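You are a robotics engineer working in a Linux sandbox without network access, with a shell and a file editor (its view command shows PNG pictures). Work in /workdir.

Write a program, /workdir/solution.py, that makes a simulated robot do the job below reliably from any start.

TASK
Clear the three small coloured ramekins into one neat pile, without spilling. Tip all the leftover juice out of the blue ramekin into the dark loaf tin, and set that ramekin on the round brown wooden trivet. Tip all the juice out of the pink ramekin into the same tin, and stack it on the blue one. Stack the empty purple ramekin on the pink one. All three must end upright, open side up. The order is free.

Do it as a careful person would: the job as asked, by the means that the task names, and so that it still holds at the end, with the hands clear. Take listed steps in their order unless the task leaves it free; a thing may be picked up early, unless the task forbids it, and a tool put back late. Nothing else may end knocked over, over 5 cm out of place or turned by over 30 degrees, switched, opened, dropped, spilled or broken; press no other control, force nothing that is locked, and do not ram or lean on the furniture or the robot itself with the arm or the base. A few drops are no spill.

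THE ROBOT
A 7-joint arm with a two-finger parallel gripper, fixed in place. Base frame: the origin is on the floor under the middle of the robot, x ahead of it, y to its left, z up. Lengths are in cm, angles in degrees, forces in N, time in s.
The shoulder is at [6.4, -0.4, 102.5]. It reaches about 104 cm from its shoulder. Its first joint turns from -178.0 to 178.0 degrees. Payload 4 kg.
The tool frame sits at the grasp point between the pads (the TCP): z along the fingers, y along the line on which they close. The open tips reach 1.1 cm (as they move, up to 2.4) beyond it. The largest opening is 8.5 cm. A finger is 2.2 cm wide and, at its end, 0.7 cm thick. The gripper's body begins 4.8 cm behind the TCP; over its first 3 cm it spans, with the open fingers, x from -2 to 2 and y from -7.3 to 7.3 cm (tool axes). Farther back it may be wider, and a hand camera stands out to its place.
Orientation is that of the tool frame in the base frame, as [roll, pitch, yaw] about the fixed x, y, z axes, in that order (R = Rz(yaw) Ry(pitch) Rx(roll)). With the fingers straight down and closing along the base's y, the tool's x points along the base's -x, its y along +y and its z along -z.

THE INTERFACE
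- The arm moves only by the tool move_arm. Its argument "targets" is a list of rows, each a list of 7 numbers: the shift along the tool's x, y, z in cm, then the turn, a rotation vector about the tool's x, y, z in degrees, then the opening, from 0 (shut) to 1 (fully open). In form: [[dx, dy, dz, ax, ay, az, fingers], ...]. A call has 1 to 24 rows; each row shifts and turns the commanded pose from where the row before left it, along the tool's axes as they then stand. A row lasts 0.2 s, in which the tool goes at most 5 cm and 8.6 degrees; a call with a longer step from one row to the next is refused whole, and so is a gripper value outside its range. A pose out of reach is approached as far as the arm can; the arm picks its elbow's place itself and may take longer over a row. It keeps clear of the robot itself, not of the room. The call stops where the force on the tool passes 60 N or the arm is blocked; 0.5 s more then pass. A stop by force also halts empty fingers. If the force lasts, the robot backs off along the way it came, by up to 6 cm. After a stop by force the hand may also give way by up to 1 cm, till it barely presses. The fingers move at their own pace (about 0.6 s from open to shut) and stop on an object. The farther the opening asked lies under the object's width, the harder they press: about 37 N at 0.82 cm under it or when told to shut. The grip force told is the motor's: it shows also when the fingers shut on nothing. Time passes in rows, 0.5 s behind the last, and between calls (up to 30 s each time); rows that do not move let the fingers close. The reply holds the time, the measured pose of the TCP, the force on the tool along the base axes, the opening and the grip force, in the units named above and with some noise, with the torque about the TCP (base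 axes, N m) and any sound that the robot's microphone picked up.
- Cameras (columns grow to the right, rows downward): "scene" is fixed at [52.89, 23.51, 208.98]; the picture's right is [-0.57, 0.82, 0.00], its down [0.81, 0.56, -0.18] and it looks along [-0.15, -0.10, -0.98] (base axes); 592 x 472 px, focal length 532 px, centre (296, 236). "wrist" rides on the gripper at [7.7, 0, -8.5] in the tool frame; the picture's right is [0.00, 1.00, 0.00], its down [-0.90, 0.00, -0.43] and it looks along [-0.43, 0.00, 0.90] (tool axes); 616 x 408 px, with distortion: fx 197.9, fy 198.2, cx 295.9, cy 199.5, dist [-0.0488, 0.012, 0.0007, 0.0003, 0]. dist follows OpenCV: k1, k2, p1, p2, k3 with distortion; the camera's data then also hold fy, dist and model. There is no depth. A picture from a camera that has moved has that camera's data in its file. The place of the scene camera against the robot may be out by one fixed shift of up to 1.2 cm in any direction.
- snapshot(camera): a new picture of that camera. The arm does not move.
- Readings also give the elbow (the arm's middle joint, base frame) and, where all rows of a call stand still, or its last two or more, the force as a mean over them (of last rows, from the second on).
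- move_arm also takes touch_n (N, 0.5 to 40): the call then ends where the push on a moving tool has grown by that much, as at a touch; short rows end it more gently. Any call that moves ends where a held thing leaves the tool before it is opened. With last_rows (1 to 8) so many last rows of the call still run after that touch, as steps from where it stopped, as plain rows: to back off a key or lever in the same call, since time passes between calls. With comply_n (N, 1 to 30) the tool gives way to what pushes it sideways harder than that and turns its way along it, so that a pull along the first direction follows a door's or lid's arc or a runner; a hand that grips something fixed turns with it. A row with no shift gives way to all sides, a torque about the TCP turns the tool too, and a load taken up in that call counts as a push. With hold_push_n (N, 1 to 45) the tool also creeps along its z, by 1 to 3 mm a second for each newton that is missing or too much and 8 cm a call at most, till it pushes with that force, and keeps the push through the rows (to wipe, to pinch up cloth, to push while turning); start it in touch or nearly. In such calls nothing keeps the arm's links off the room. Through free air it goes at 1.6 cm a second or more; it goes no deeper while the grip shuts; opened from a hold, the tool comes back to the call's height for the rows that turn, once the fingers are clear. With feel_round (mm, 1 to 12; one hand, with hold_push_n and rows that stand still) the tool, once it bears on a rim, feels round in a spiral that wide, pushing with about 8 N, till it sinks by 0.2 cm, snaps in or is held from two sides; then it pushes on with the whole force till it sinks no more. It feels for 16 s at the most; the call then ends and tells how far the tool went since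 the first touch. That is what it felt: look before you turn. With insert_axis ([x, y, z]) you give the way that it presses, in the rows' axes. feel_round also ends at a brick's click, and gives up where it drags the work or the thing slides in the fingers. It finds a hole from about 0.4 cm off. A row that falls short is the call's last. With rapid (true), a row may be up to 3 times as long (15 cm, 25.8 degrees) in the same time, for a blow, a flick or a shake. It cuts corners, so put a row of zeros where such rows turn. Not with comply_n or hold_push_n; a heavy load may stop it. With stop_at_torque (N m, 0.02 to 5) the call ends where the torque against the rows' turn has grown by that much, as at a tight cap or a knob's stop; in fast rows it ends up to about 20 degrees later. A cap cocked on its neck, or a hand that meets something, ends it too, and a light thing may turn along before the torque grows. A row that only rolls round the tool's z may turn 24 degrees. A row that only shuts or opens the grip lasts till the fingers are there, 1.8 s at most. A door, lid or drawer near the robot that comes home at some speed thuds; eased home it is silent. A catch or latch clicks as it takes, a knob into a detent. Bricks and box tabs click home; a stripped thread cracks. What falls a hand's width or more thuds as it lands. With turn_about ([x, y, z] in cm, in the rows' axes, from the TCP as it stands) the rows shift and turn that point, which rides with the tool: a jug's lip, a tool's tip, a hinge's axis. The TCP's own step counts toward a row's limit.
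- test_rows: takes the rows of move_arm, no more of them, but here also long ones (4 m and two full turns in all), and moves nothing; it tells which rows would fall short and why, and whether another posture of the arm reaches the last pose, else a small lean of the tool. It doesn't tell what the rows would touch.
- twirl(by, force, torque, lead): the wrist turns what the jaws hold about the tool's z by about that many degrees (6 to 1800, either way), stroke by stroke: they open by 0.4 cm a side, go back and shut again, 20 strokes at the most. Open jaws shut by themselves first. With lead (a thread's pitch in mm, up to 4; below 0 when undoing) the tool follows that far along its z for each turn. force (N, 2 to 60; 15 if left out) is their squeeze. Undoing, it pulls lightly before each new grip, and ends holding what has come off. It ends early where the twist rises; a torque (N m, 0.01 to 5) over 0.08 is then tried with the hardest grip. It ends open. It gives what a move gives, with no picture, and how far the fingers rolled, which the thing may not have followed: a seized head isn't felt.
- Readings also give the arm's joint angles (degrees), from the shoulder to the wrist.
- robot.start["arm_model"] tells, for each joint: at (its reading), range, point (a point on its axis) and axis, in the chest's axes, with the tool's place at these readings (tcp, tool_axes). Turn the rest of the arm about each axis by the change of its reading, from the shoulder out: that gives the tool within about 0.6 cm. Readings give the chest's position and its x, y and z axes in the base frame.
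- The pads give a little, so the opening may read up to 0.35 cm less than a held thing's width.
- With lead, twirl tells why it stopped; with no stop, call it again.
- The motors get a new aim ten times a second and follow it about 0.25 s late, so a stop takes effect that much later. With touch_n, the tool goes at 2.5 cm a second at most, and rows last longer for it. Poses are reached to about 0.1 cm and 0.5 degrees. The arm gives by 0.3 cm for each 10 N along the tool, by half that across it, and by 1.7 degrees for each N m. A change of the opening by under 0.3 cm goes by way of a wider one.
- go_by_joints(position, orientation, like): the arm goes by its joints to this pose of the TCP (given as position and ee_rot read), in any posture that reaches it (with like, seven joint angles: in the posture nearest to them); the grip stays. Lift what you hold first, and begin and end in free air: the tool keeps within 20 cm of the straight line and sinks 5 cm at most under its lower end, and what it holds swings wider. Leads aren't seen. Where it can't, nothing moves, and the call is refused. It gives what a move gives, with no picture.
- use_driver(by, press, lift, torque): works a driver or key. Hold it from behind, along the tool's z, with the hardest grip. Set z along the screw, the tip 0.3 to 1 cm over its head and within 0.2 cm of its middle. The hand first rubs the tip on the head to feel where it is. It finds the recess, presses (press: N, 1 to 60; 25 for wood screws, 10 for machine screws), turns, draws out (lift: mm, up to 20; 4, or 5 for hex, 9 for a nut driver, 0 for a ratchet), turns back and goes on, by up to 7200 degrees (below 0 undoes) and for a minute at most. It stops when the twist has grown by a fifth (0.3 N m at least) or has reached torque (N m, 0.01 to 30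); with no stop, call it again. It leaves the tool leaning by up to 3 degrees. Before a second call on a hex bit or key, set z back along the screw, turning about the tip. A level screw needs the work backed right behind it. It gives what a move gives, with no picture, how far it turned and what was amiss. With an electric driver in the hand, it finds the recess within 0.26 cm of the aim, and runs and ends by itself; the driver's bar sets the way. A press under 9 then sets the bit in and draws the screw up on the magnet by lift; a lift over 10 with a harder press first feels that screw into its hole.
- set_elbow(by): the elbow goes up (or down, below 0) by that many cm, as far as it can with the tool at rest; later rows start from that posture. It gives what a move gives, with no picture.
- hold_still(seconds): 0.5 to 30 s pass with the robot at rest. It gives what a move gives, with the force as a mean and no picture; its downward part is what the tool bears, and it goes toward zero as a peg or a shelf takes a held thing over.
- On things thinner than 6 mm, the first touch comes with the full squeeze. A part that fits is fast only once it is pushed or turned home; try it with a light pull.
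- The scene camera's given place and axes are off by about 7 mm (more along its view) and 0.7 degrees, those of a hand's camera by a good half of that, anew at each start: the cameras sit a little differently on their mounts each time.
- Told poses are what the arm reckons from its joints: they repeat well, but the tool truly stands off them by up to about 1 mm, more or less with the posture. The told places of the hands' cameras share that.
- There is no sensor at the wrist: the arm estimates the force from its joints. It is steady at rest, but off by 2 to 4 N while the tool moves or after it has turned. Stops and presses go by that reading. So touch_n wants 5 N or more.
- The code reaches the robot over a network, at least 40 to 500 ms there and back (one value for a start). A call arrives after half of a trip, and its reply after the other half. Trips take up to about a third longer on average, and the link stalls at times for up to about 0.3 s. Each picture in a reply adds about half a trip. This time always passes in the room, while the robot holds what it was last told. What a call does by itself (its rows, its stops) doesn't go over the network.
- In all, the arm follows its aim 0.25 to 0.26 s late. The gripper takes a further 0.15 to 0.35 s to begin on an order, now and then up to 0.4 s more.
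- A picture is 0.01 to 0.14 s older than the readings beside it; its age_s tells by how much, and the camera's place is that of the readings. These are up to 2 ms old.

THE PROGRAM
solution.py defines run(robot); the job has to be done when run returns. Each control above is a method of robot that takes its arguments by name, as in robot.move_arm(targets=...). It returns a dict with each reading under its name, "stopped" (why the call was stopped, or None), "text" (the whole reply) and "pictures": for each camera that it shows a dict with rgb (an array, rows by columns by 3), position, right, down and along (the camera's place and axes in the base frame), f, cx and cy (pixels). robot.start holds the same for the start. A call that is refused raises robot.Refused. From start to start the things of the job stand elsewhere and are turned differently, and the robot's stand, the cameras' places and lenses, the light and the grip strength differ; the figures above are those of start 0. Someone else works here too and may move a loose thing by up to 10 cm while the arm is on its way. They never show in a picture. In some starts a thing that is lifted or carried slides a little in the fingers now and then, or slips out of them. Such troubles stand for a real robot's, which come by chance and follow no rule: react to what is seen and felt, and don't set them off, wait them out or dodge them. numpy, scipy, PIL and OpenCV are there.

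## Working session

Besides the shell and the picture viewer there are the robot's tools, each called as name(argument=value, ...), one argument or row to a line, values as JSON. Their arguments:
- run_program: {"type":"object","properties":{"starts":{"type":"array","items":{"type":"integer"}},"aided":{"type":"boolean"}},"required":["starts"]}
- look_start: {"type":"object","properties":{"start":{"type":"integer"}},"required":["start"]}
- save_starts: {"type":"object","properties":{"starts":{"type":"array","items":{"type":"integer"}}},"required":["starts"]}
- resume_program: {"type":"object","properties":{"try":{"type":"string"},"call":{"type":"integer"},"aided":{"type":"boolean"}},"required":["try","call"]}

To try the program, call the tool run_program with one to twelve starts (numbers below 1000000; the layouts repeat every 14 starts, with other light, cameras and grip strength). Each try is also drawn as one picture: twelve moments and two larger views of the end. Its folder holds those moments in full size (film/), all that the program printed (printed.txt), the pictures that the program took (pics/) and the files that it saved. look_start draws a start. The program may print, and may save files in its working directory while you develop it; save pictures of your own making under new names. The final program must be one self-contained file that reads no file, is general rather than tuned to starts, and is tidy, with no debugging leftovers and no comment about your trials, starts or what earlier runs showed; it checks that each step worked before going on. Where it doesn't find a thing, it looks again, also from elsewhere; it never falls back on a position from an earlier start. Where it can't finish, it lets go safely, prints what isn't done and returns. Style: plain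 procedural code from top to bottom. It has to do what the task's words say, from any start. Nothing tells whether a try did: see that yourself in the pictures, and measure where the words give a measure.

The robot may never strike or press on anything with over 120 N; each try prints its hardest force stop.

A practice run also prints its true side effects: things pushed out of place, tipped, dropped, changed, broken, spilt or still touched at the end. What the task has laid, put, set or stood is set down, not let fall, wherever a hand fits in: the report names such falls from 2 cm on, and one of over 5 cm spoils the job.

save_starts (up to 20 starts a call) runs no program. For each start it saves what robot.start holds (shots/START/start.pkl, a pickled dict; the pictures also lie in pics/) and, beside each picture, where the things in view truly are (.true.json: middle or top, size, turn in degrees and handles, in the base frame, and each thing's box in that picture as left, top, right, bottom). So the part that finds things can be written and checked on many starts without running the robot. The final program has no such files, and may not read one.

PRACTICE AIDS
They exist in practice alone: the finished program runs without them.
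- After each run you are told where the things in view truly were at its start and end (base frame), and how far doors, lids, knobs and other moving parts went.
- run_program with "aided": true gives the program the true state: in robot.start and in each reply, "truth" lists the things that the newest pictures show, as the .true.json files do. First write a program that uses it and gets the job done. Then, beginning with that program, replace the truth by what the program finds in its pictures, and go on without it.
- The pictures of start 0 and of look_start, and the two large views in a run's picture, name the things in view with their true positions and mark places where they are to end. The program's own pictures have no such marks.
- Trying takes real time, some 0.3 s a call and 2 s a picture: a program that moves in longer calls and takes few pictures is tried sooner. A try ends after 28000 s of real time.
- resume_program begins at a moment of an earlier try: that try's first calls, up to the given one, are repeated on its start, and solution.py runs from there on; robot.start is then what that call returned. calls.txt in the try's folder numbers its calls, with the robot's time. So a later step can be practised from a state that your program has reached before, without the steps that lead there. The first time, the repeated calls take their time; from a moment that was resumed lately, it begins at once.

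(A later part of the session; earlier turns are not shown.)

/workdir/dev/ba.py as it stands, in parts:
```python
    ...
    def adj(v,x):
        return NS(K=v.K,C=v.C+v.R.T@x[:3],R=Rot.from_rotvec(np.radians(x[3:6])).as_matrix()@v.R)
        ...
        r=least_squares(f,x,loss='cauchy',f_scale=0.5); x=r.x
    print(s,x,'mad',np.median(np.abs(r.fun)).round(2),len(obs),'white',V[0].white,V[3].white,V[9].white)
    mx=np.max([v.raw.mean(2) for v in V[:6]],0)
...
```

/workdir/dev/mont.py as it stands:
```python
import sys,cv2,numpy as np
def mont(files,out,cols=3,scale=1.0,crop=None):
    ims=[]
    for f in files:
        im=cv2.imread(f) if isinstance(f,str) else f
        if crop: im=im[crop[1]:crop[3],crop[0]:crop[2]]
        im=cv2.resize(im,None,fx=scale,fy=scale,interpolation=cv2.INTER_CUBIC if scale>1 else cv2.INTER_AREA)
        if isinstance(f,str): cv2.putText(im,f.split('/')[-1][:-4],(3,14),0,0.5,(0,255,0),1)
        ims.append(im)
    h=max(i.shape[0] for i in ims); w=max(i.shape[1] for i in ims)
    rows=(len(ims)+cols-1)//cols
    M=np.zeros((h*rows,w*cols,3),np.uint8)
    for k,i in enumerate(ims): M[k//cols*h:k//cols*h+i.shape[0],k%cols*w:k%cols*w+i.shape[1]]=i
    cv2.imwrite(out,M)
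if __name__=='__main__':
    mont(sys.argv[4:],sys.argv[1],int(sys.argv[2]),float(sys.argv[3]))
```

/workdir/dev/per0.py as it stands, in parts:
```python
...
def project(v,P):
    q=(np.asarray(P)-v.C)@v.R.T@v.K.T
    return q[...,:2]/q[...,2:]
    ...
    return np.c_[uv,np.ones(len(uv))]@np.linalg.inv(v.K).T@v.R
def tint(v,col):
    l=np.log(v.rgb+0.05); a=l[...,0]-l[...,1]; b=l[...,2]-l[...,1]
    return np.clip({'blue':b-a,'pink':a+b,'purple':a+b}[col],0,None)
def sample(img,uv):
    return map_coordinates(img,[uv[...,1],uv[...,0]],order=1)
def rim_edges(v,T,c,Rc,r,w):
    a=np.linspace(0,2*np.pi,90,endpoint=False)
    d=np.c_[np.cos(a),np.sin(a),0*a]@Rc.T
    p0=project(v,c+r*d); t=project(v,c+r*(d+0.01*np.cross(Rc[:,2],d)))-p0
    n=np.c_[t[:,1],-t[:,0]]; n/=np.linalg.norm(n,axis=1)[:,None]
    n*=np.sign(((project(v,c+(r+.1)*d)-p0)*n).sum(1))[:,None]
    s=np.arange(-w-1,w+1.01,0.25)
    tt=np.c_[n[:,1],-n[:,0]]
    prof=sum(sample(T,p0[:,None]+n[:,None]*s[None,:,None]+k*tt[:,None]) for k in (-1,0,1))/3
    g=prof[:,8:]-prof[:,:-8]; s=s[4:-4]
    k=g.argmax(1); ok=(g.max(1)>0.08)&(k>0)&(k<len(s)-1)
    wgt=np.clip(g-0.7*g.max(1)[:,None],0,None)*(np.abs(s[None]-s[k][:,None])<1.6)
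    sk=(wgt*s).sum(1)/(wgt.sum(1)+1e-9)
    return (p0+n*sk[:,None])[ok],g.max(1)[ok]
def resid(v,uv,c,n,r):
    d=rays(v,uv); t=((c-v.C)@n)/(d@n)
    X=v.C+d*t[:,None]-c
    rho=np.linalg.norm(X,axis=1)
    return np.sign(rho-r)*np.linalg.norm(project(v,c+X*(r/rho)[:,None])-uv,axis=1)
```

View /workdir/pics/z.png

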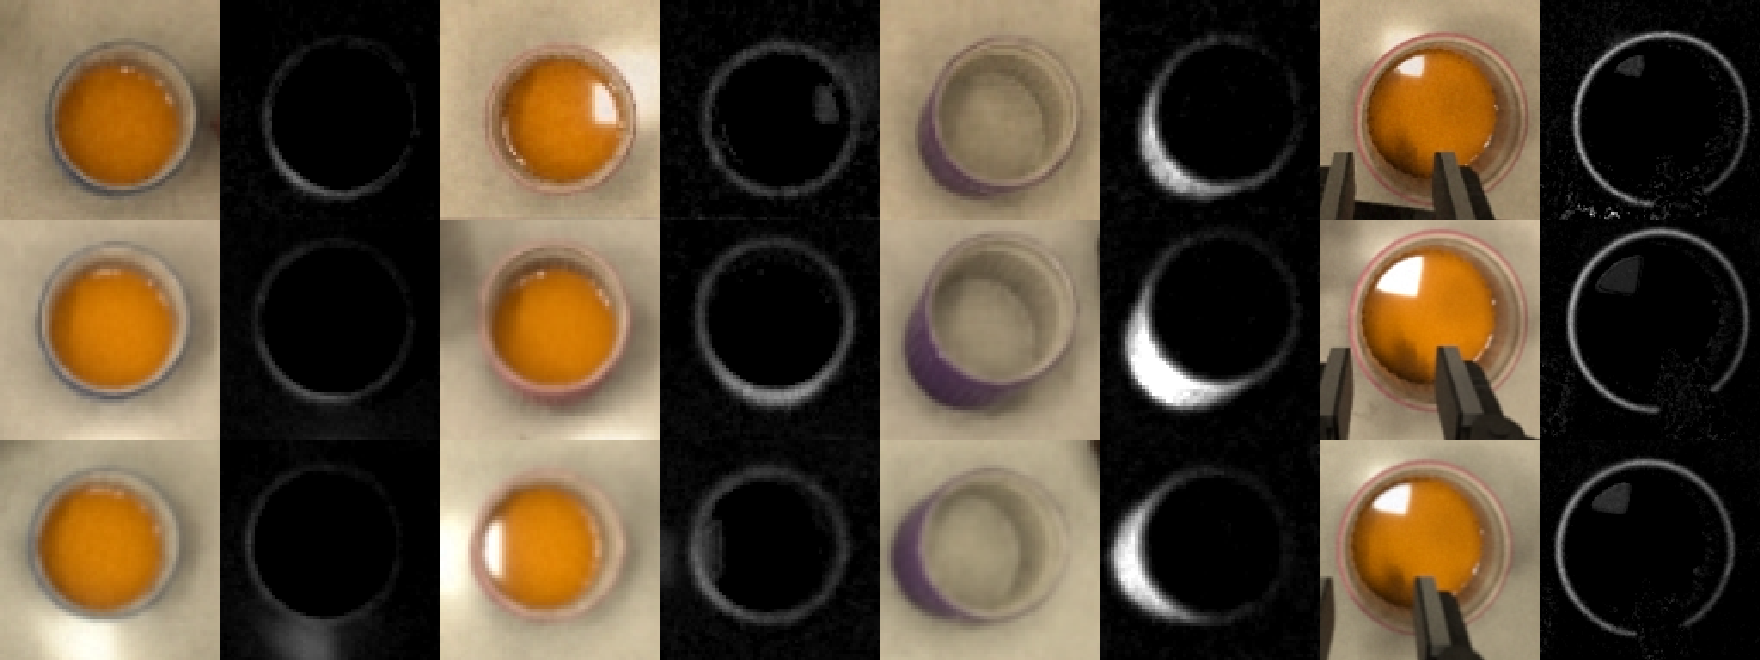

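```bash
cd /workdir/dev; python3 - <<'EOF'
s=open('per0.py').read()
a=s.index('def tint'); b=s.index('def resid')
s=s[:a]+'''def tint(v,col):
    l=np.log(cv2.GaussianBlur(v.rgb,(0,0),0.6)+0.2); a=l[...,0]-l[...,1]; b=l[...,2]-l[...,1]
    return np.clip({'blue':b-a,'pink':a+b,'purple':a+b}[col],0,None)
def sample(img,uv):
    return map_coordinates(img,[uv[...,1],uv[...,0]],order=1)
SIG=1.6
def rim_edges(v,T,c,Rc,r,w):
    a=np.linspace(0,2*np.pi,90,endpoint=False)
    d=np.c_[np.cos(a),np.sin(a),0*a]@Rc.T
    p0=project(v,c+r*d); t=project(v,c+r*(d+0.01*np.cross(Rc[:,2],d)))-p0
    n=np.c_[t[:,1],-t[:,0]]; n/=np.linalg.norm(n,axis=1)[:,None]
    n*=np.sign(((project(v,c+(r+.1)*d)-p0)*n).sum(1))[:,None]
    width=np.max([((project(v,c+rr*d-h*Rc[:,2])-p0)*n).sum(1) for rr,h in ((r+0.05,0),(r+.2,.2),(r+0.15,0.8),(r-.2,4.5))],0)
    bias=-SIG*np.exp(-width/(1.6*SIG))
    s=np.arange(-w-1,w+1.01,0.25)
    tt=np.c_[n[:,1],-n[:,0]]
    p1=p0+n*bias[:,None]
    prof=sum(sample(T,p1[:,None]+n[:,None]*s[None,:,None]+k*tt[:,None]) for k in (-1,0,1))/3
    g=prof[:,8:]-prof[:,:-8]; s=s[4:-4]
    k=g.argmax(1); ok=(g.max(1)>max(0.02,0.3*np.median(g.max(1))))&(k>0)&(k<len(s)-1)
    wgt=np.clip(g-0.7*g.max(1)[:,None],0,None)*(np.abs(s[None]-s[k][:,None])<1.6)
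    sk=(wgt*s).sum(1)/(wgt.sum(1)+1e-9)
    return (p0+n*sk[:,None])[ok],g.max(1)[ok]
'''+s[b:]
open('per0.py','w').write(s)
s=open('ba.py').read()
s=s.replace("'white',V[0].white,V[3].white,V[9].white)","""
     )
    def one(v,uv,p):
        q=least_squares(lambda y:resid(adj(v,x),uv,p+[y[0],y[1],0],np.array([0,0,1.]),x[6]+y[2])-x[7],[0,0,0],loss='cauchy',f_scale=0.5).x
        return q
    E=np.array([one(v,uv,p) for v,uv,p,i,c in obs]); print('   per-view rms',np.sqrt((E**2).mean(0)),'max',np.abs(E).max(0),'last',E[-2:].ravel())""")
open('ba.py','w').write(s)
EOF
python3 ba.py
```

```text
14 [-0.3  -0.4   0.21 -0.01  0.24 -0.24  4.27  0.09] mad 0.3 28
   per-view rms [0.05 0.04 0.09] max [0.1  0.1  0.22] last [-0.02 -0.01  0.   -0.01 -0.01  0.  ]
15 [-0.18  0.48  0.77 -0.02  0.01 -0.85  4.28  0.01] mad 0.31 29
   per-view rms [0.05 0.05 0.09] max [0.17 0.1  0.22] last [ 0.02 -0.   -0.    0.   -0.1   0.03]
16 [-0.1  -0.04 -0.35 -0.01  0.28 -0.17  4.27  0.1 ] mad 0.26 27
   per-view rms [0.06 0.06 0.1 ] max [0.12 0.14 0.25] last [ 0.   -0.    0.02  0.03 -0.02  0.  ]
17 [ 0.41  0.04  0.32  0.36 -0.12 -0.42  4.27 -0.05] mad 0.33 25
   per-view rms [0.04 0.04 0.12] max [0.1  0.09 0.24] last [ 0.01 -0.01 -0.01 -0.   -0.    0.  ]
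18 [-0.06 -0.31 -0.29  0.15  0.12 -0.21  4.25  0.15] mad 0.26 28
   per-view rms [0.04 0.04 0.08] max [0.08 0.11 0.18] last [-0.01 -0.01  0.01 -0.01 -0.04  0.  ]
19 [-0.73  0.05  0.15  0.13 -0.11  0.11  4.26  0.14] mad 0.32 30
   per-view rms [0.05 0.04 0.09] max [0.12 0.14 0.21] last [ 0.    0.   -0.    0.   -0.06  0.04]
20 [ 0.14  0.14 -0.36  0.6   0.03 -0.21  4.28 -0.02] mad 0.34 30
   per-view rms [0.05 0.06 0.1 ] max [0.11 0.14 0.26] last [ 0.02  0.02 -0.01  0.02 -0.04  0.  ]
```

```bash
cd /workdir/dev; cat > fc.py <<'EOF'
from per0 import *
np.set_printoptions(precision=2,suppress=True,linewidth=200)
D=pickle.load(open('ba.pkl','rb'))
def cal(v,mx,p,R,half,zt=1.1):
    img=np.clip(mx,0.4,0.75)
    pts=[];sg=[]
    for s in (-1,1):
        for e,k in ((0.06,1),(-0.06,-1)):
            for y in np.linspace(0.15,0.55,5): pts.append([1.1+e,s*(half+y),zt]); sg.append(k)
            for x in np.linspace(-0.7,0.9,5): pts.append([x,s*(half-e),zt]); sg.append(k)
    P=p+np.array(pts)@R.T; sg=np.array(sg)
    best=np.zeros(3)
    for span,n in ((1.4,36),(0.12,13)):
        g=np.linspace(-span,span,n); G=best+np.stack(np.meshgrid(g,g,g),-1).reshape(-1,3)
        sc=(sample(img,project(v,P[None]-G[:,None]))*sg).sum(1)/20
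        best=G[sc.argmax()]
    return best,sc.max()
for s,(x,mx,v,(p,R)) in D.items():
    d,sc=cal(v,mx/v.white.mean(),p,R,4.26)
    va=NS(K=v.K,C=v.C+v.R.T@x[:3],R=Rot.from_rotvec(np.radians(x[3:6])).as_matrix()@v.R)
    out=[]
    for t in ([0,0,1.1],[0,-4,0],[4,4,12]):
        X=p+R@t
        out.append(v.R@(X-v.C-d)-va.R@(X-va.C))
    print(s,v.R@d,x[:3],round(sc,2),'diff',*out)
EOF
python3 fc.py
```

```text
14 [-0.34 -0.62  0.18] [-0.3  -0.4   0.21] 0.26 diff [-0.02  0.22  0.04] [-0.02  0.21  0.02] [-0.02  0.24  0.05]
15 [-0.26  0.25  0.6 ] [-0.18  0.48  0.77] 0.22 diff [0.04 0.22 0.16] [0.03 0.17 0.16] [0.16 0.28 0.16]
16 [-0.2  -0.3  -0.32] [-0.1  -0.04 -0.35] 0.27 diff [ 0.03  0.25 -0.03] [ 0.03  0.24 -0.04] [ 0.02  0.27 -0.01]
17 [ 0.42 -0.    0.3 ] [0.41 0.04 0.32] 0.25 diff [-0.01  0.11  0.  ] [-0.01  0.08  0.01] [0.07 0.19 0.05]
18 [-0.12 -0.47 -0.43] [-0.06 -0.31 -0.29] 0.27 diff [0.02 0.2  0.13] [0.02 0.18 0.12] [0.04 0.23 0.16]
19 [-0.62 -0.12  0.  ] [-0.73  0.05  0.15] 0.28 diff [-0.08  0.19  0.14] [-0.08  0.2   0.15] [-0.08  0.2   0.15]
20 [ 0.14  0.12 -0.54] [ 0.14  0.14 -0.36] 0.2 diff [-0.02  0.15  0.16] [-0.02  0.12  0.15] [0.01 0.25 0.25]
```

```bash
cd /workdir/dev; cat > p1_head.py <<'EOF'
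"""Empty the blue and the pink ramekin into the loaf tin and pile all three on the trivet.

A ramekin is wider than the gripper, so it is pinched by its rim, with the hand leaning back.
Lengths are in cm and angles in degrees. A pose is a pair (position, rotation matrix).
A ramekin's own frame sits in the middle of its rim, with z out of the opening.
"""
from types import SimpleNamespace

import cv2
import numpy as np
from scipy.optimize import least_squares
from scipy.spatial.transform import Rotation

UP = np.array([0.0, 0.0, 1.0])
ORDER = ("blue", "pink", "purple")                  # the pile, from the bottom up
HUES = {"blue": (100, 160), "pink": (-5, 38), "purple": (38, 95)}

COUNTER = 91.0
WORK_AREA = ((26, 90), (-58, 58))
CUP_HEIGHT, CUP_RADIUS, CUP_FOOT = 4.6, 4.5, 4.1
GLAZE_RADIUS = 4.28                                 # where the colour meets the white inside
WALL_RADIUS, WALL_FLARE = 4.15, 4.0                 # the wall where it is pinched
TIN_HALF, TIN_FOOT_HALF, TIN_HEIGHT = (12.5, 6.5), (10.6, 4.7), 7.0
TRIVET_RADIUS, TRIVET_HEIGHT = 7.8, 1.8


class Setback(Exception):
    """A step did not work; the text says how."""


# ---------------------------------------------------------------- geometry

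def turn(axis, angle):
    return Rotation.from_rotvec(np.radians(angle) * np.asarray(axis, float)).as_matrix()


def angle_between(rot_a, rot_b):
    return np.degrees(Rotation.from_matrix(rot_a.T @ rot_b).magnitude())


def circle(radius, z=0.0, count=32):
    a = np.linspace(0, 2 * np.pi, count, endpoint=False)
    return np.c_[radius * np.cos(a), radius * np.sin(a), np.full(count, z)]


def rectangle(half, grow, z):
    """Points along the straight sides of a rectangle whose sides are moved out by grow."""
    long = [(x, s * (half[1] + grow), z) for s in (-1, 1) for x in np.linspace(-0.85, 0.85, 12) * half[0]]
    short = [(s * (half[0] + grow), y, z) for s in (-1, 1) for y in np.linspace(-0.7, 0.7, 7) * half[1]]
    return np.array(long + short)


def grid(*axes):
    return np.stack(np.meshgrid(*axes, indexing="ij"), -1).reshape(-1, len(axes))


def placed(points, spots):
    """The points of a thing, for each of its spots (x, y, yaw)."""
    spots = np.asarray(spots, np.float32).reshape(-1, 1, 3)
    cos, sin = np.cos(np.radians(spots[..., 2])), np.sin(np.radians(spots[..., 2]))
    x, y, z = np.asarray(points, np.float32).T
    return np.stack([spots[..., 0] + cos * x - sin * y, spots[..., 1] + sin * x + cos * y, 0 * cos + z], -1)


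EOF
cat > p2_see.py <<'EOF'
# ---------------------------------------------------------------- pictures

def make_view(picture):
    """A picture without distortion, scaled so that the counter is white, with its camera."""
    lens = np.array([[picture["f"], 0, picture["cx"]], [0, picture.get("fy", picture["f"]), picture["cy"]], [0, 0, 1]])
    rgb = cv2.undistort(picture["rgb"], lens, np.array(picture.get("dist", np.zeros(5)))).astype(np.float32)
    pixels = rgb[::4, ::4].reshape(-1, 3)
    pale = pixels[(pixels.min(1) > 0.55 * pixels.max(1)) & (pixels.max(1) < 250)]
    rgb /= np.median(pale[pale[:, 1] >= np.median(pale[:, 1])], 0)
    logs = np.log(cv2.GaussianBlur(rgb, (0, 0), 0.6) + 0.2)
    axes = Rotation.from_matrix([picture["right"], picture["down"], picture["along"]]).as_matrix()
    return SimpleNamespace(rgb=rgb, redness=logs[..., 0] - logs[..., 1], blueness=logs[..., 2] - logs[..., 1],
                           free=np.ones(rgb.shape[:2], np.float32), lens=lens, axes=axes,
                           place=np.array(picture["position"], float))


def project(view, points):
    q = (points - view.place.astype(points.dtype)) @ (view.lens @ view.axes).T.astype(points.dtype)
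    return q[..., :2] / np.maximum(q[..., 2:], 0.5)


def unproject(view, pixels, point, normal):
    """Where the rays of the pixels meet a plane."""
    rays = np.c_[pixels, np.ones(len(pixels))] @ np.linalg.inv(view.lens).T @ view.axes
    return view.place + rays * (((point - view.place) @ normal) / (rays @ normal))[:, None]


def sample(image, pixels):
    """The image at these pixels, 0 outside."""
    flat = pixels.reshape(-1, 2).astype(np.float32)
    rows = np.resize(flat, (len(flat) // 1024 + 1, 1024, 2))
    return cv2.remap(image, rows, None, cv2.INTER_LINEAR).ravel()[:len(flat)].reshape(pixels.shape[:-1])


def hide(view, points):
    """Mark what lies behind the hull of these points as not seen."""
    cv2.fillConvexPoly(view.free, cv2.convexHull(np.round(project(view, points)).astype(np.int32)), 0)


def hide_hand(view, tool, opening):
    half, tip = opening / 2, 2.7 - 1.2 * (opening / 8.5) ** 2
    side = [(1.5, half + 1.3, tip), (2.2, half + 2.2, tip - 4.2), (2.2, 0.2 * half + 6.9, -6.2), (-2, 7.5, -8)]
    hide(view, tool[0] + np.array([(x, s * y, z) for x, y, z in side for s in (-1, 1)]) @ tool[1].T)


def camera_shift(views, tool, opening):
    """How far the hand camera sits off its told place, in its own axes, from the open fingertips."""
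    backlit = np.clip(np.max([view.rgb.mean(2) for view in views], 0), 0.4, 0.75)

    def tips(gap):
        ends = [(0.89 + gap, s * (opening / 2 + y), 1.1) for s in (-1, 1) for y in np.linspace(0.15, 0.55, 5)]
        pads = [(x, s * (opening / 2 - gap), 1.1) for s in (-1, 1) for x in np.linspace(-0.9, 0.7, 5)]
        return tool[0] + np.array(ends + pads) @ tool[1].T

    best = np.zeros(3)
    for span, count in ((1.4, 36), (0.12, 13)):
        shifts = best + grid(*[np.linspace(-span, span, count)] * 3)
        outside, inside = (sample(backlit, project(views[-1], tips(gap) - shifts[:, None])) for gap in (0.06, -0.06))
        scores = (outside - inside).mean(1)
        best = shifts[scores.argmax()]
    return views[-1].axes @ best if scores.max() > 0.12 else None


def tint(view, colour):
    return np.maximum(view.blueness + (-view.redness if colour == "blue" else view.redness), 0)


# ---------------------------------------------------------------- finding things

def outline_scores(views, images, spots, high, low, full):
    """For each spot, the share of a thing's outline that shows.

    high and low are lists of point sets, on the brighter and on the darker side of the outline.
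    A difference of full between the two sides counts as a whole match.
    """
    matched, seen = np.zeros(len(spots)), np.zeros(len(spots))
    points = [placed(each, spots) for each in high + low]
    for view, image in zip(views, images):
        pixels = [project(view, each) for each in points]
        values = [sample(image, each) for each in pixels]
        free = np.min([sample(view.free, each) for each in pixels], 0)
        step = np.max(values[:len(high)], 0) - np.max(values[len(high):], 0)
        matched += (np.clip(step / full, -0.3, 1) * free).mean(1)
        seen += free.mean(1)
    return matched / np.maximum(seen, 0.45 * np.sqrt(len(views)))


def best_spots(score, area, step, yaws=(0,), count=1):
    """The best few spots (x, y, yaw) that lie apart, each with its score."""
    spots = grid(np.arange(*area[0], step), np.arange(*area[1], step), yaws)
    scores = np.concatenate([score(part) for part in np.array_split(spots, len(spots) // 10000 + 1)])
    fine = np.linspace(-step, step, 9)
    nudges = grid(fine, fine, np.arange(-7, 8) if len(yaws) > 1 else [0])
    found = []
    for _ in range(count):
        near = spots[scores.argmax()] + nudges
        near_scores = score(near)
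        found.append((near[near_scores.argmax()], near_scores.max()))
        scores[np.linalg.norm(spots[:, :2] - found[-1][0][:2], axis=1) < 3] = -1
    return sorted(found, key=lambda item: -item[1])


def around(spot, reach):
    return (spot[0] - reach, spot[0] + reach), (spot[1] - reach, spot[1] + reach)


def find_tin(views, area=WORK_AREA):
    """The tin's (x, y, yaw), or None."""
    images = [view.rgb[..., 2].copy() for view in views]

    def scorer(gap):
        outside, inside = ([rectangle(TIN_HALF, grow, COUNTER + TIN_HEIGHT), rectangle(TIN_FOOT_HALF, grow, COUNTER)]
                           for grow in (gap, -gap))
        return lambda spots: outline_scores(views, images, spots, outside, inside, 0.25)

    rough = best_spots(scorer(1.4), area, 2.0, np.arange(0, 180, 10), 3)
    spot, score = max((best_spots(scorer(0.6), around(spot, 1.5), 0.5, spot[2] + np.arange(-6, 7, 3))[0]
                       for spot, _ in rough), key=lambda item: item[1])
    DBG('tin', spot, score)
    return spot if score > 0.62 else None


def find_trivet(views, area=WORK_AREA):
    """The middle of the trivet's top, or None."""
    images = [view.rgb[..., 2].copy() for view in views]
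    top = COUNTER + TRIVET_HEIGHT
    outside = [circle(TRIVET_RADIUS + 0.7, top), circle(TRIVET_RADIUS + 0.7, COUNTER)]
    inside = [circle(TRIVET_RADIUS - 0.7, top)]
    for spot, score in best_spots(lambda spots: outline_scores(views, images, spots, outside, inside, 0.5),
                                  area, 0.8, count=3):
        face = placed(circle(TRIVET_RADIUS - 1.8, top), spot)[0]
        wood = [value for view in views for value in
                sample(view.redness - view.blueness, project(view, face))[sample(view.free, project(view, face)) > 0.9]]
        DBG('trivet', spot, score, np.median(wood) if wood else 0)
        if score > 0.6 and np.median(wood) > 0.35:
            return np.array([spot[0], spot[1], top])
    return None


def rim_pixels(view, image, cup, search):
    """Where the colour begins along a ramekin's rim, looked for within search pixels of the pose cup."""
    def ring(radius, z):
        return project(view, cup[0] + circle(radius, z, 90) @ cup[1].T)

    pixels = ring(GLAZE_RADIUS, 0)
    along = np.roll(pixels, -1, 0) - np.roll(pixels, 1, 0)
    along /= np.linalg.norm(along, axis=1, keepdims=True)
    out = along[:, ::-1] * (-1, 1)
    # The lens blurs a narrow band of colour, which makes it seem to begin early.
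    band = np.max([((ring(radius, z) - pixels) * out).sum(1) for radius, z in
                   ((GLAZE_RADIUS + 0.05, 0), (CUP_RADIUS, -0.2), (CUP_FOOT, -CUP_HEIGHT))], 0)
    early = 1.6 * np.exp(-band / 2.6)
    steps = np.arange(-search - 1, search + 1.01, 0.25)
    lines = pixels[:, None] + out[:, None] * (steps - early[:, None])[..., None]
    profiles = np.mean([sample(image, lines + k * along[:, None]) for k in (-1, 0, 1)], 0)
    rises, steps = profiles[:, 8:] - profiles[:, :-8], steps[4:-4]
    peaks, strengths = steps[rises.argmax(1)], rises.max(1)
    weights = np.maximum(rises - 0.7 * strengths[:, None], 0) * (np.abs(steps - peaks[:, None]) < 1.6) + 1e-9
    edges = pixels + out * ((weights * steps).sum(1) / weights.sum(1))[:, None]
    free = sample(view.free, pixels) > 0.9
    clear = free & (strengths > max(0.015, 0.2 * np.median(strengths))) & (np.abs(peaks) < search)
    return edges[clear], (edges + out)[clear], free.sum()


def rim_misfit(view, pixels, cup):
    """How many pixels each edge point lies off the rim of a ramekin in that pose."""
    spokes = unproject(view, pixels, cup[0], cup[1][:, 2]) - cup[0]
    lengths = np.linalg.norm(spokes, axis=1)
    on_rim = project(view, cup[0] + spokes * (GLAZE_RADIUS / lengths)[:, None])
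    return np.sign(lengths - GLAZE_RADIUS) * np.linalg.norm(on_rim - pixels, axis=1)


def fit_cup(views, colour, guess, slack, searches=(4, 2.5, 2)):
    """The pose of a ramekin near the pose guess, or None.

    slack says how far (x, y, z, tilt about x, tilt about y) may well differ from the guess.
    """
    def pose(change):
        return guess[0] + change[:3], turn(np.r_[change[3:], 0], 1) @ guess[1]

    def misfit(change):
        return np.concatenate([rim_misfit(view, edge[0], pose(change)) for view, edge in zip(views, edges)])

    images = [tint(view, colour) for view in views]
    change = np.zeros(5)
    for search in searches:
        edges = [rim_pixels(view, image, pose(change), search) for view, image in zip(views, images)]
        if sum(len(edge[0]) for edge in edges) < 25:
            return None
        change = least_squares(lambda c: np.r_[misfit(c), 0.5 * c / slack], change, loss="soft_l1", f_scale=0.4,
                               x_scale=slack).x
    share = (np.abs(misfit(change)) < 1.2).sum() / sum(edge[2] for edge in edges)
    red = sum(sample(view.redness, edge[1]).sum() for view, edge in zip(views, edges) if len(edge[1]))
    blue = sum(sample(view.blueness, edge[1]).sum() for view, edge in zip(views, edges) if len(edge[1]))
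    hue = np.degrees(np.arctan2(blue, red))
    DBG('fit', colour, pose(change)[0], change[3:], share, hue, np.median(np.abs(misfit(change))))
    return pose(change) if share > 0.55 and HUES[colour][0] < hue < HUES[colour][1] else None


def find_cup(views, colour, height, area=WORK_AREA, step=0.5):
    """The middle of the rim of an upright ramekin whose rim is at about that height, or None."""
    images = [tint(view, colour) for view in views]
    band, inside = [circle(GLAZE_RADIUS + 0.1, height)], [circle(GLAZE_RADIUS - 0.9, height)]
    for spot, score in best_spots(lambda spots: outline_scores(views, images, spots, band, inside, 0.06),
                                  area, step, count=4):
        DBG('cand', colour, spot, score)
        if score > 0.35:
            cup = fit_cup(views, colour, (np.array([spot[0], spot[1], height]), np.eye(3)), (1, 1, 0.1, 0.1, 0.1))
            if cup is not None and abs(cup[0][2] - height) < 1:
                return cup[0]
    return None


def raised_points(views):
    """Points that stand above the counter, by stereo between the first view and the others."""
    first = views[0]
    size = first.free.shape[::-1]
    details = [view.rgb - cv2.GaussianBlur(view.rgb, (0, 0), 4) for view in views]
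    details = [np.dstack([cv2.GaussianBlur(detail, (0, 0), 0.8), view.free]) for detail, view in zip(details, views)]
    heights = first.place[2] - 1 / np.linspace(1 / 145, 1 / 14, 90)
    corners = grid([100.0, 500.0], [100.0, 300.0])
    costs = np.empty((len(heights), *first.free.shape), np.float16)
    for k, height in enumerate(heights):
        plane = unproject(first, corners, height * UP, UP)
        total, count = 0, 0
        for view, detail in zip(views[1:], details[1:]):
            warp = cv2.getPerspectiveTransform(project(view, plane).astype(np.float32), corners.astype(np.float32))
            other = cv2.warpPerspective(detail, warp, size)
            total += other[..., 3] * cv2.transform(cv2.absdiff(other, details[0]), np.array([[1, 1, 1, 0]]))
            count += other[..., 3]
        costs[k] = cv2.blur(np.where(count > 0.9, total / np.maximum(count, 0.9), 0.2), (7, 7))
    best, least = costs.argmin(0), costs.min(0).astype(np.float32)
    for k in range(len(heights)):
        costs[k][np.abs(best - k) < 4] = 9
    sure = (costs.min(0) > 1.6 * least + 0.01) & (cv2.erode(first.free, np.ones((9, 9))) > 0)
    rows, columns = np.nonzero(sure & (heights[best] > COUNTER + 3))
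    level = unproject(first, np.c_[columns, rows], (first.place[2] - 1) * UP, UP) - first.place
    return first.place + level * (first.place[2] - heights[best[rows, columns]])[:, None]


EOF
cat > tp.py <<'EOF'
import pickle,json,time,sys
import numpy as np
np.set_printoptions(precision=2,suppress=True,linewidth=200)
exec(open('p1_head.py').read()+open('p2_see.py').read())
from base import pose
from mont import mont
LOGS=[]
def DBG(*a): LOGS.append(' '.join(str(np.round(x,2)) if not isinstance(x,str) else x for x in a))
ims=[]
for s in range(14,21):
    L=pickle.load(open(f'../runs/005_start{s}/log.pkl','rb'))
    th=json.load(open(f'../shots/{s%14}/pics/000_scene.true.json'))['things']
    tr=[t['centre'] for t in th if t['name']=='ramekin']
    tin=[t for t in th if t['name']=='loaf tin'][0]; tv=[t for t in th if 'top' in t][0]['top']
    V=[make_view(l[2]['pictures']['wrist']) for l in L]
    sh=camera_shift(V[:6],pose(L[5][3]),8.52)
    for v,l in zip(V,L):
        hide_hand(v,pose(l[3]),l[3]['opening']) if 0 else None
        v.place=v.place+sh@v.axes
        hide_hand(v,pose(l[3]),l[3]['opening'])
    t0=time.time(); LOGS.clear()
    t=find_tin(V[:6]); t1=time.time(); q=find_trivet(V[:6]); t2=time.time()
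    print(s,sh,'tin',t-[*tin['centre'][:2],tin['yaw']%180] if t is not None else None,'trivet',q-tv if q is not None else None)
    for c,p in zip(ORDER,tr):
        r=find_cup(V[:6],c,95.6); print('   ',c,r-[p[0],p[1],95.6] if r is not None else None,end='')
    t3=time.time()
    r=find_cup(V[8:9],'pink',95.6,around(tr[1],12),0.25); print('  hover',r-[*tr[1][:2],95.6])
    P=np.vstack([raised_points(V[:3]),raised_points(V[3:6])]); t4=time.time()
    print('   times',np.diff([t0,t1,t2,t3,t4]))
    if s in (14,17): print('\n'.join('      '+l for l in LOGS))
    im=np.full((400,600,3),255,np.uint8)
    P=P[np.argsort(P[:,2])]
    col=cv2.applyColorMap(np.clip((P[:,2]-92)*9,0,255).astype(np.uint8)[:,None],cv2.COLORMAP_JET)[:,0]
    uv=np.c_[300-P[:,1]*4,400-(P[:,0]-5)*4].astype(int); ok=(uv>=0).all(1)&(uv<(600,400)).all(1)
    im[uv[ok,1],uv[ok,0]]=col[ok]
    for d,r in (((17.3,18.5),4.9),((21.3,44.3),3.15),((26,50.3),3.15)): cv2.circle(im,(int(300-(tv[1]+d[1])*4),int(400-(tv[0]+d[0]-5)*4)),int(r*4),(0,0,0))
    ims.append(im)
for i in (3,9): ims.append(np.clip(V[i].rgb[:,:,::-1]*180*(0.6+0.4*V[i].free[...,None]),0,255).astype(np.uint8)[:400,:600])
mont(ims,'../pics/z.png',3,1)
EOF
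python3 tp.py
```

```text
14 [-0.36 -0.38  0.24] tin [-0.25 -1.45  1.  ] trivet [ 0. -0.  0.]
    blue [-0.16  0.05  0.32]    pink [-0.   -0.07 -0.34]    purple [ 0.1  -0.11 -0.05]  hover [-0.02 -0.03 -0.03]
   times [2.33 0.42 3.03 4.45]
      tin [42.75 40.25 30.  ] 0.75
      trivet [ 53. -32.   0.] 0.96 0.7
      cand blue [71.   -2.62  0.  ] 0.63
      fit blue [70.84 -2.65 95.92] [-0.05 -5.07] 0.83 109.61 0.33
      cand pink [39.5  4.5  0. ] 0.97
      fit pink [39.6   4.63 95.26] [0.01 0.01] 1.0 10.88 0.16
      cand purple [39.5  4.5  0. ] 0.97
      fit purple [39.6   4.63 95.26] [0.01 0.01] 1.0 10.88 0.16
      cand purple [ 51.5  -11.12   0.  ] 0.86
      fit purple [ 51.5  -11.31  95.55] [ 0.06 -0.03] 0.97 52.25 0.21
      cand pink [39.35  4.7   0.  ] 1.0
      fit pink [39.58  4.67 95.57] [ 0.   -0.01] 1.0 11.32 0.12
15 [-0.2   0.43  0.7 ] tin [-0.75 -0.5   1.  ] trivet [0.4 0.4 0. ]
    blue [-0.12  0.42  0.29]    pink [ 0.11  0.24 -0.24]    purple [0.3  0.22 0.02]  hover [ 0.07  0.03 -0.06]
   times [2.23 0.34 2.27 4.67]
16 [-0.22 -0.08 -0.24] tin [ 0.2  -1.08  1.  ] trivet [ 0. -0.  0.]
    blue [-0.08  0.14  0.38]    pink [ 0.06 -0.04 -0.35]    purple [ 0.04 -0.06  0.02]  hover [-0.05  0.01 -0.05]
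   times [2.24 0.35 2.39 4.56]
17 [0.38 0.28 0.3 ] tin None trivet [0.2 0.4 0. ]
    blue [-0.21  0.3   0.54]    pink [ 0.12  0.07 -0.43]    purple [ 0.18  0.09 -0.05]  hover [-0.08  0.1  -0.07]
   times [1.7  0.32 2.14 4.35]
      tin [26.88 48.38 89.  ] 0.5
      trivet [ 53.2 -36.6   0. ] 0.97 0.69
      cand blue [66.25 -2.38  0.  ] 0.57
      fit blue [65.99 -2.3  96.14] [-0.02 -5.19] 0.77 108.77 0.35
      cand pink [42.25 -6.12  0.  ] 0.82
      fit pink [42.22 -6.13 95.17] [0.03 0.03] 0.97 6.33 0.24
      cand purple [42.25 -6.12  0.  ] 0.82
      fit purple [42.22 -6.13 95.17] [0.03 0.03] 0.97 6.33 0.24
      cand purple [ 45.   -19.75   0.  ] 0.77
      fit purple [ 45.08 -19.91  95.55] [ 0.01 -0.  ] 0.97 57.9 0.25
      cand pink [42.1  -6.26  0.  ] 0.96
      fit pink [42.02 -6.1  95.53] [ 0. -0.] 1.0 11.86 0.1
18 [-0.16 -0.24 -0.34] tin [-0.62 -0.7   0.  ] trivet [ 0. -0.  0.]
    blue [-0.1   0.19  0.35]    pink [ 0.06  0.06 -0.09]    purple [0.1  0.06 0.15]  hover [ 0.02  0.02 -0.17]
   times [1.76 0.32 2.28 4.57]
19 [-0.62  0.1   0.1 ] tin [ 0.   -1.07  0.  ] trivet [-0.2 -0.   0. ]
    blue [-0.09 -0.09  0.37]    pink [ 0.07 -0.04 -0.24]    purple [ 0.03 -0.06  0.02]  hover [ 0.03 -0.08 -0.1 ]
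   times [1.92 0.34 2.32 3.6 ]
20 [ 0.2   0.3  -0.42] tin [-16.95 -18.88 -76.  ] trivet [ 0.4 -0.   0. ]
    blue [-0.03  0.08  0.82]    pink [ 0.36 -0.01 -0.  ]    purple [0.33 0.01 0.32]  hover [ 0.11 -0.14 -0.27]
   times [1.9  0.37 2.23 3.94]
```

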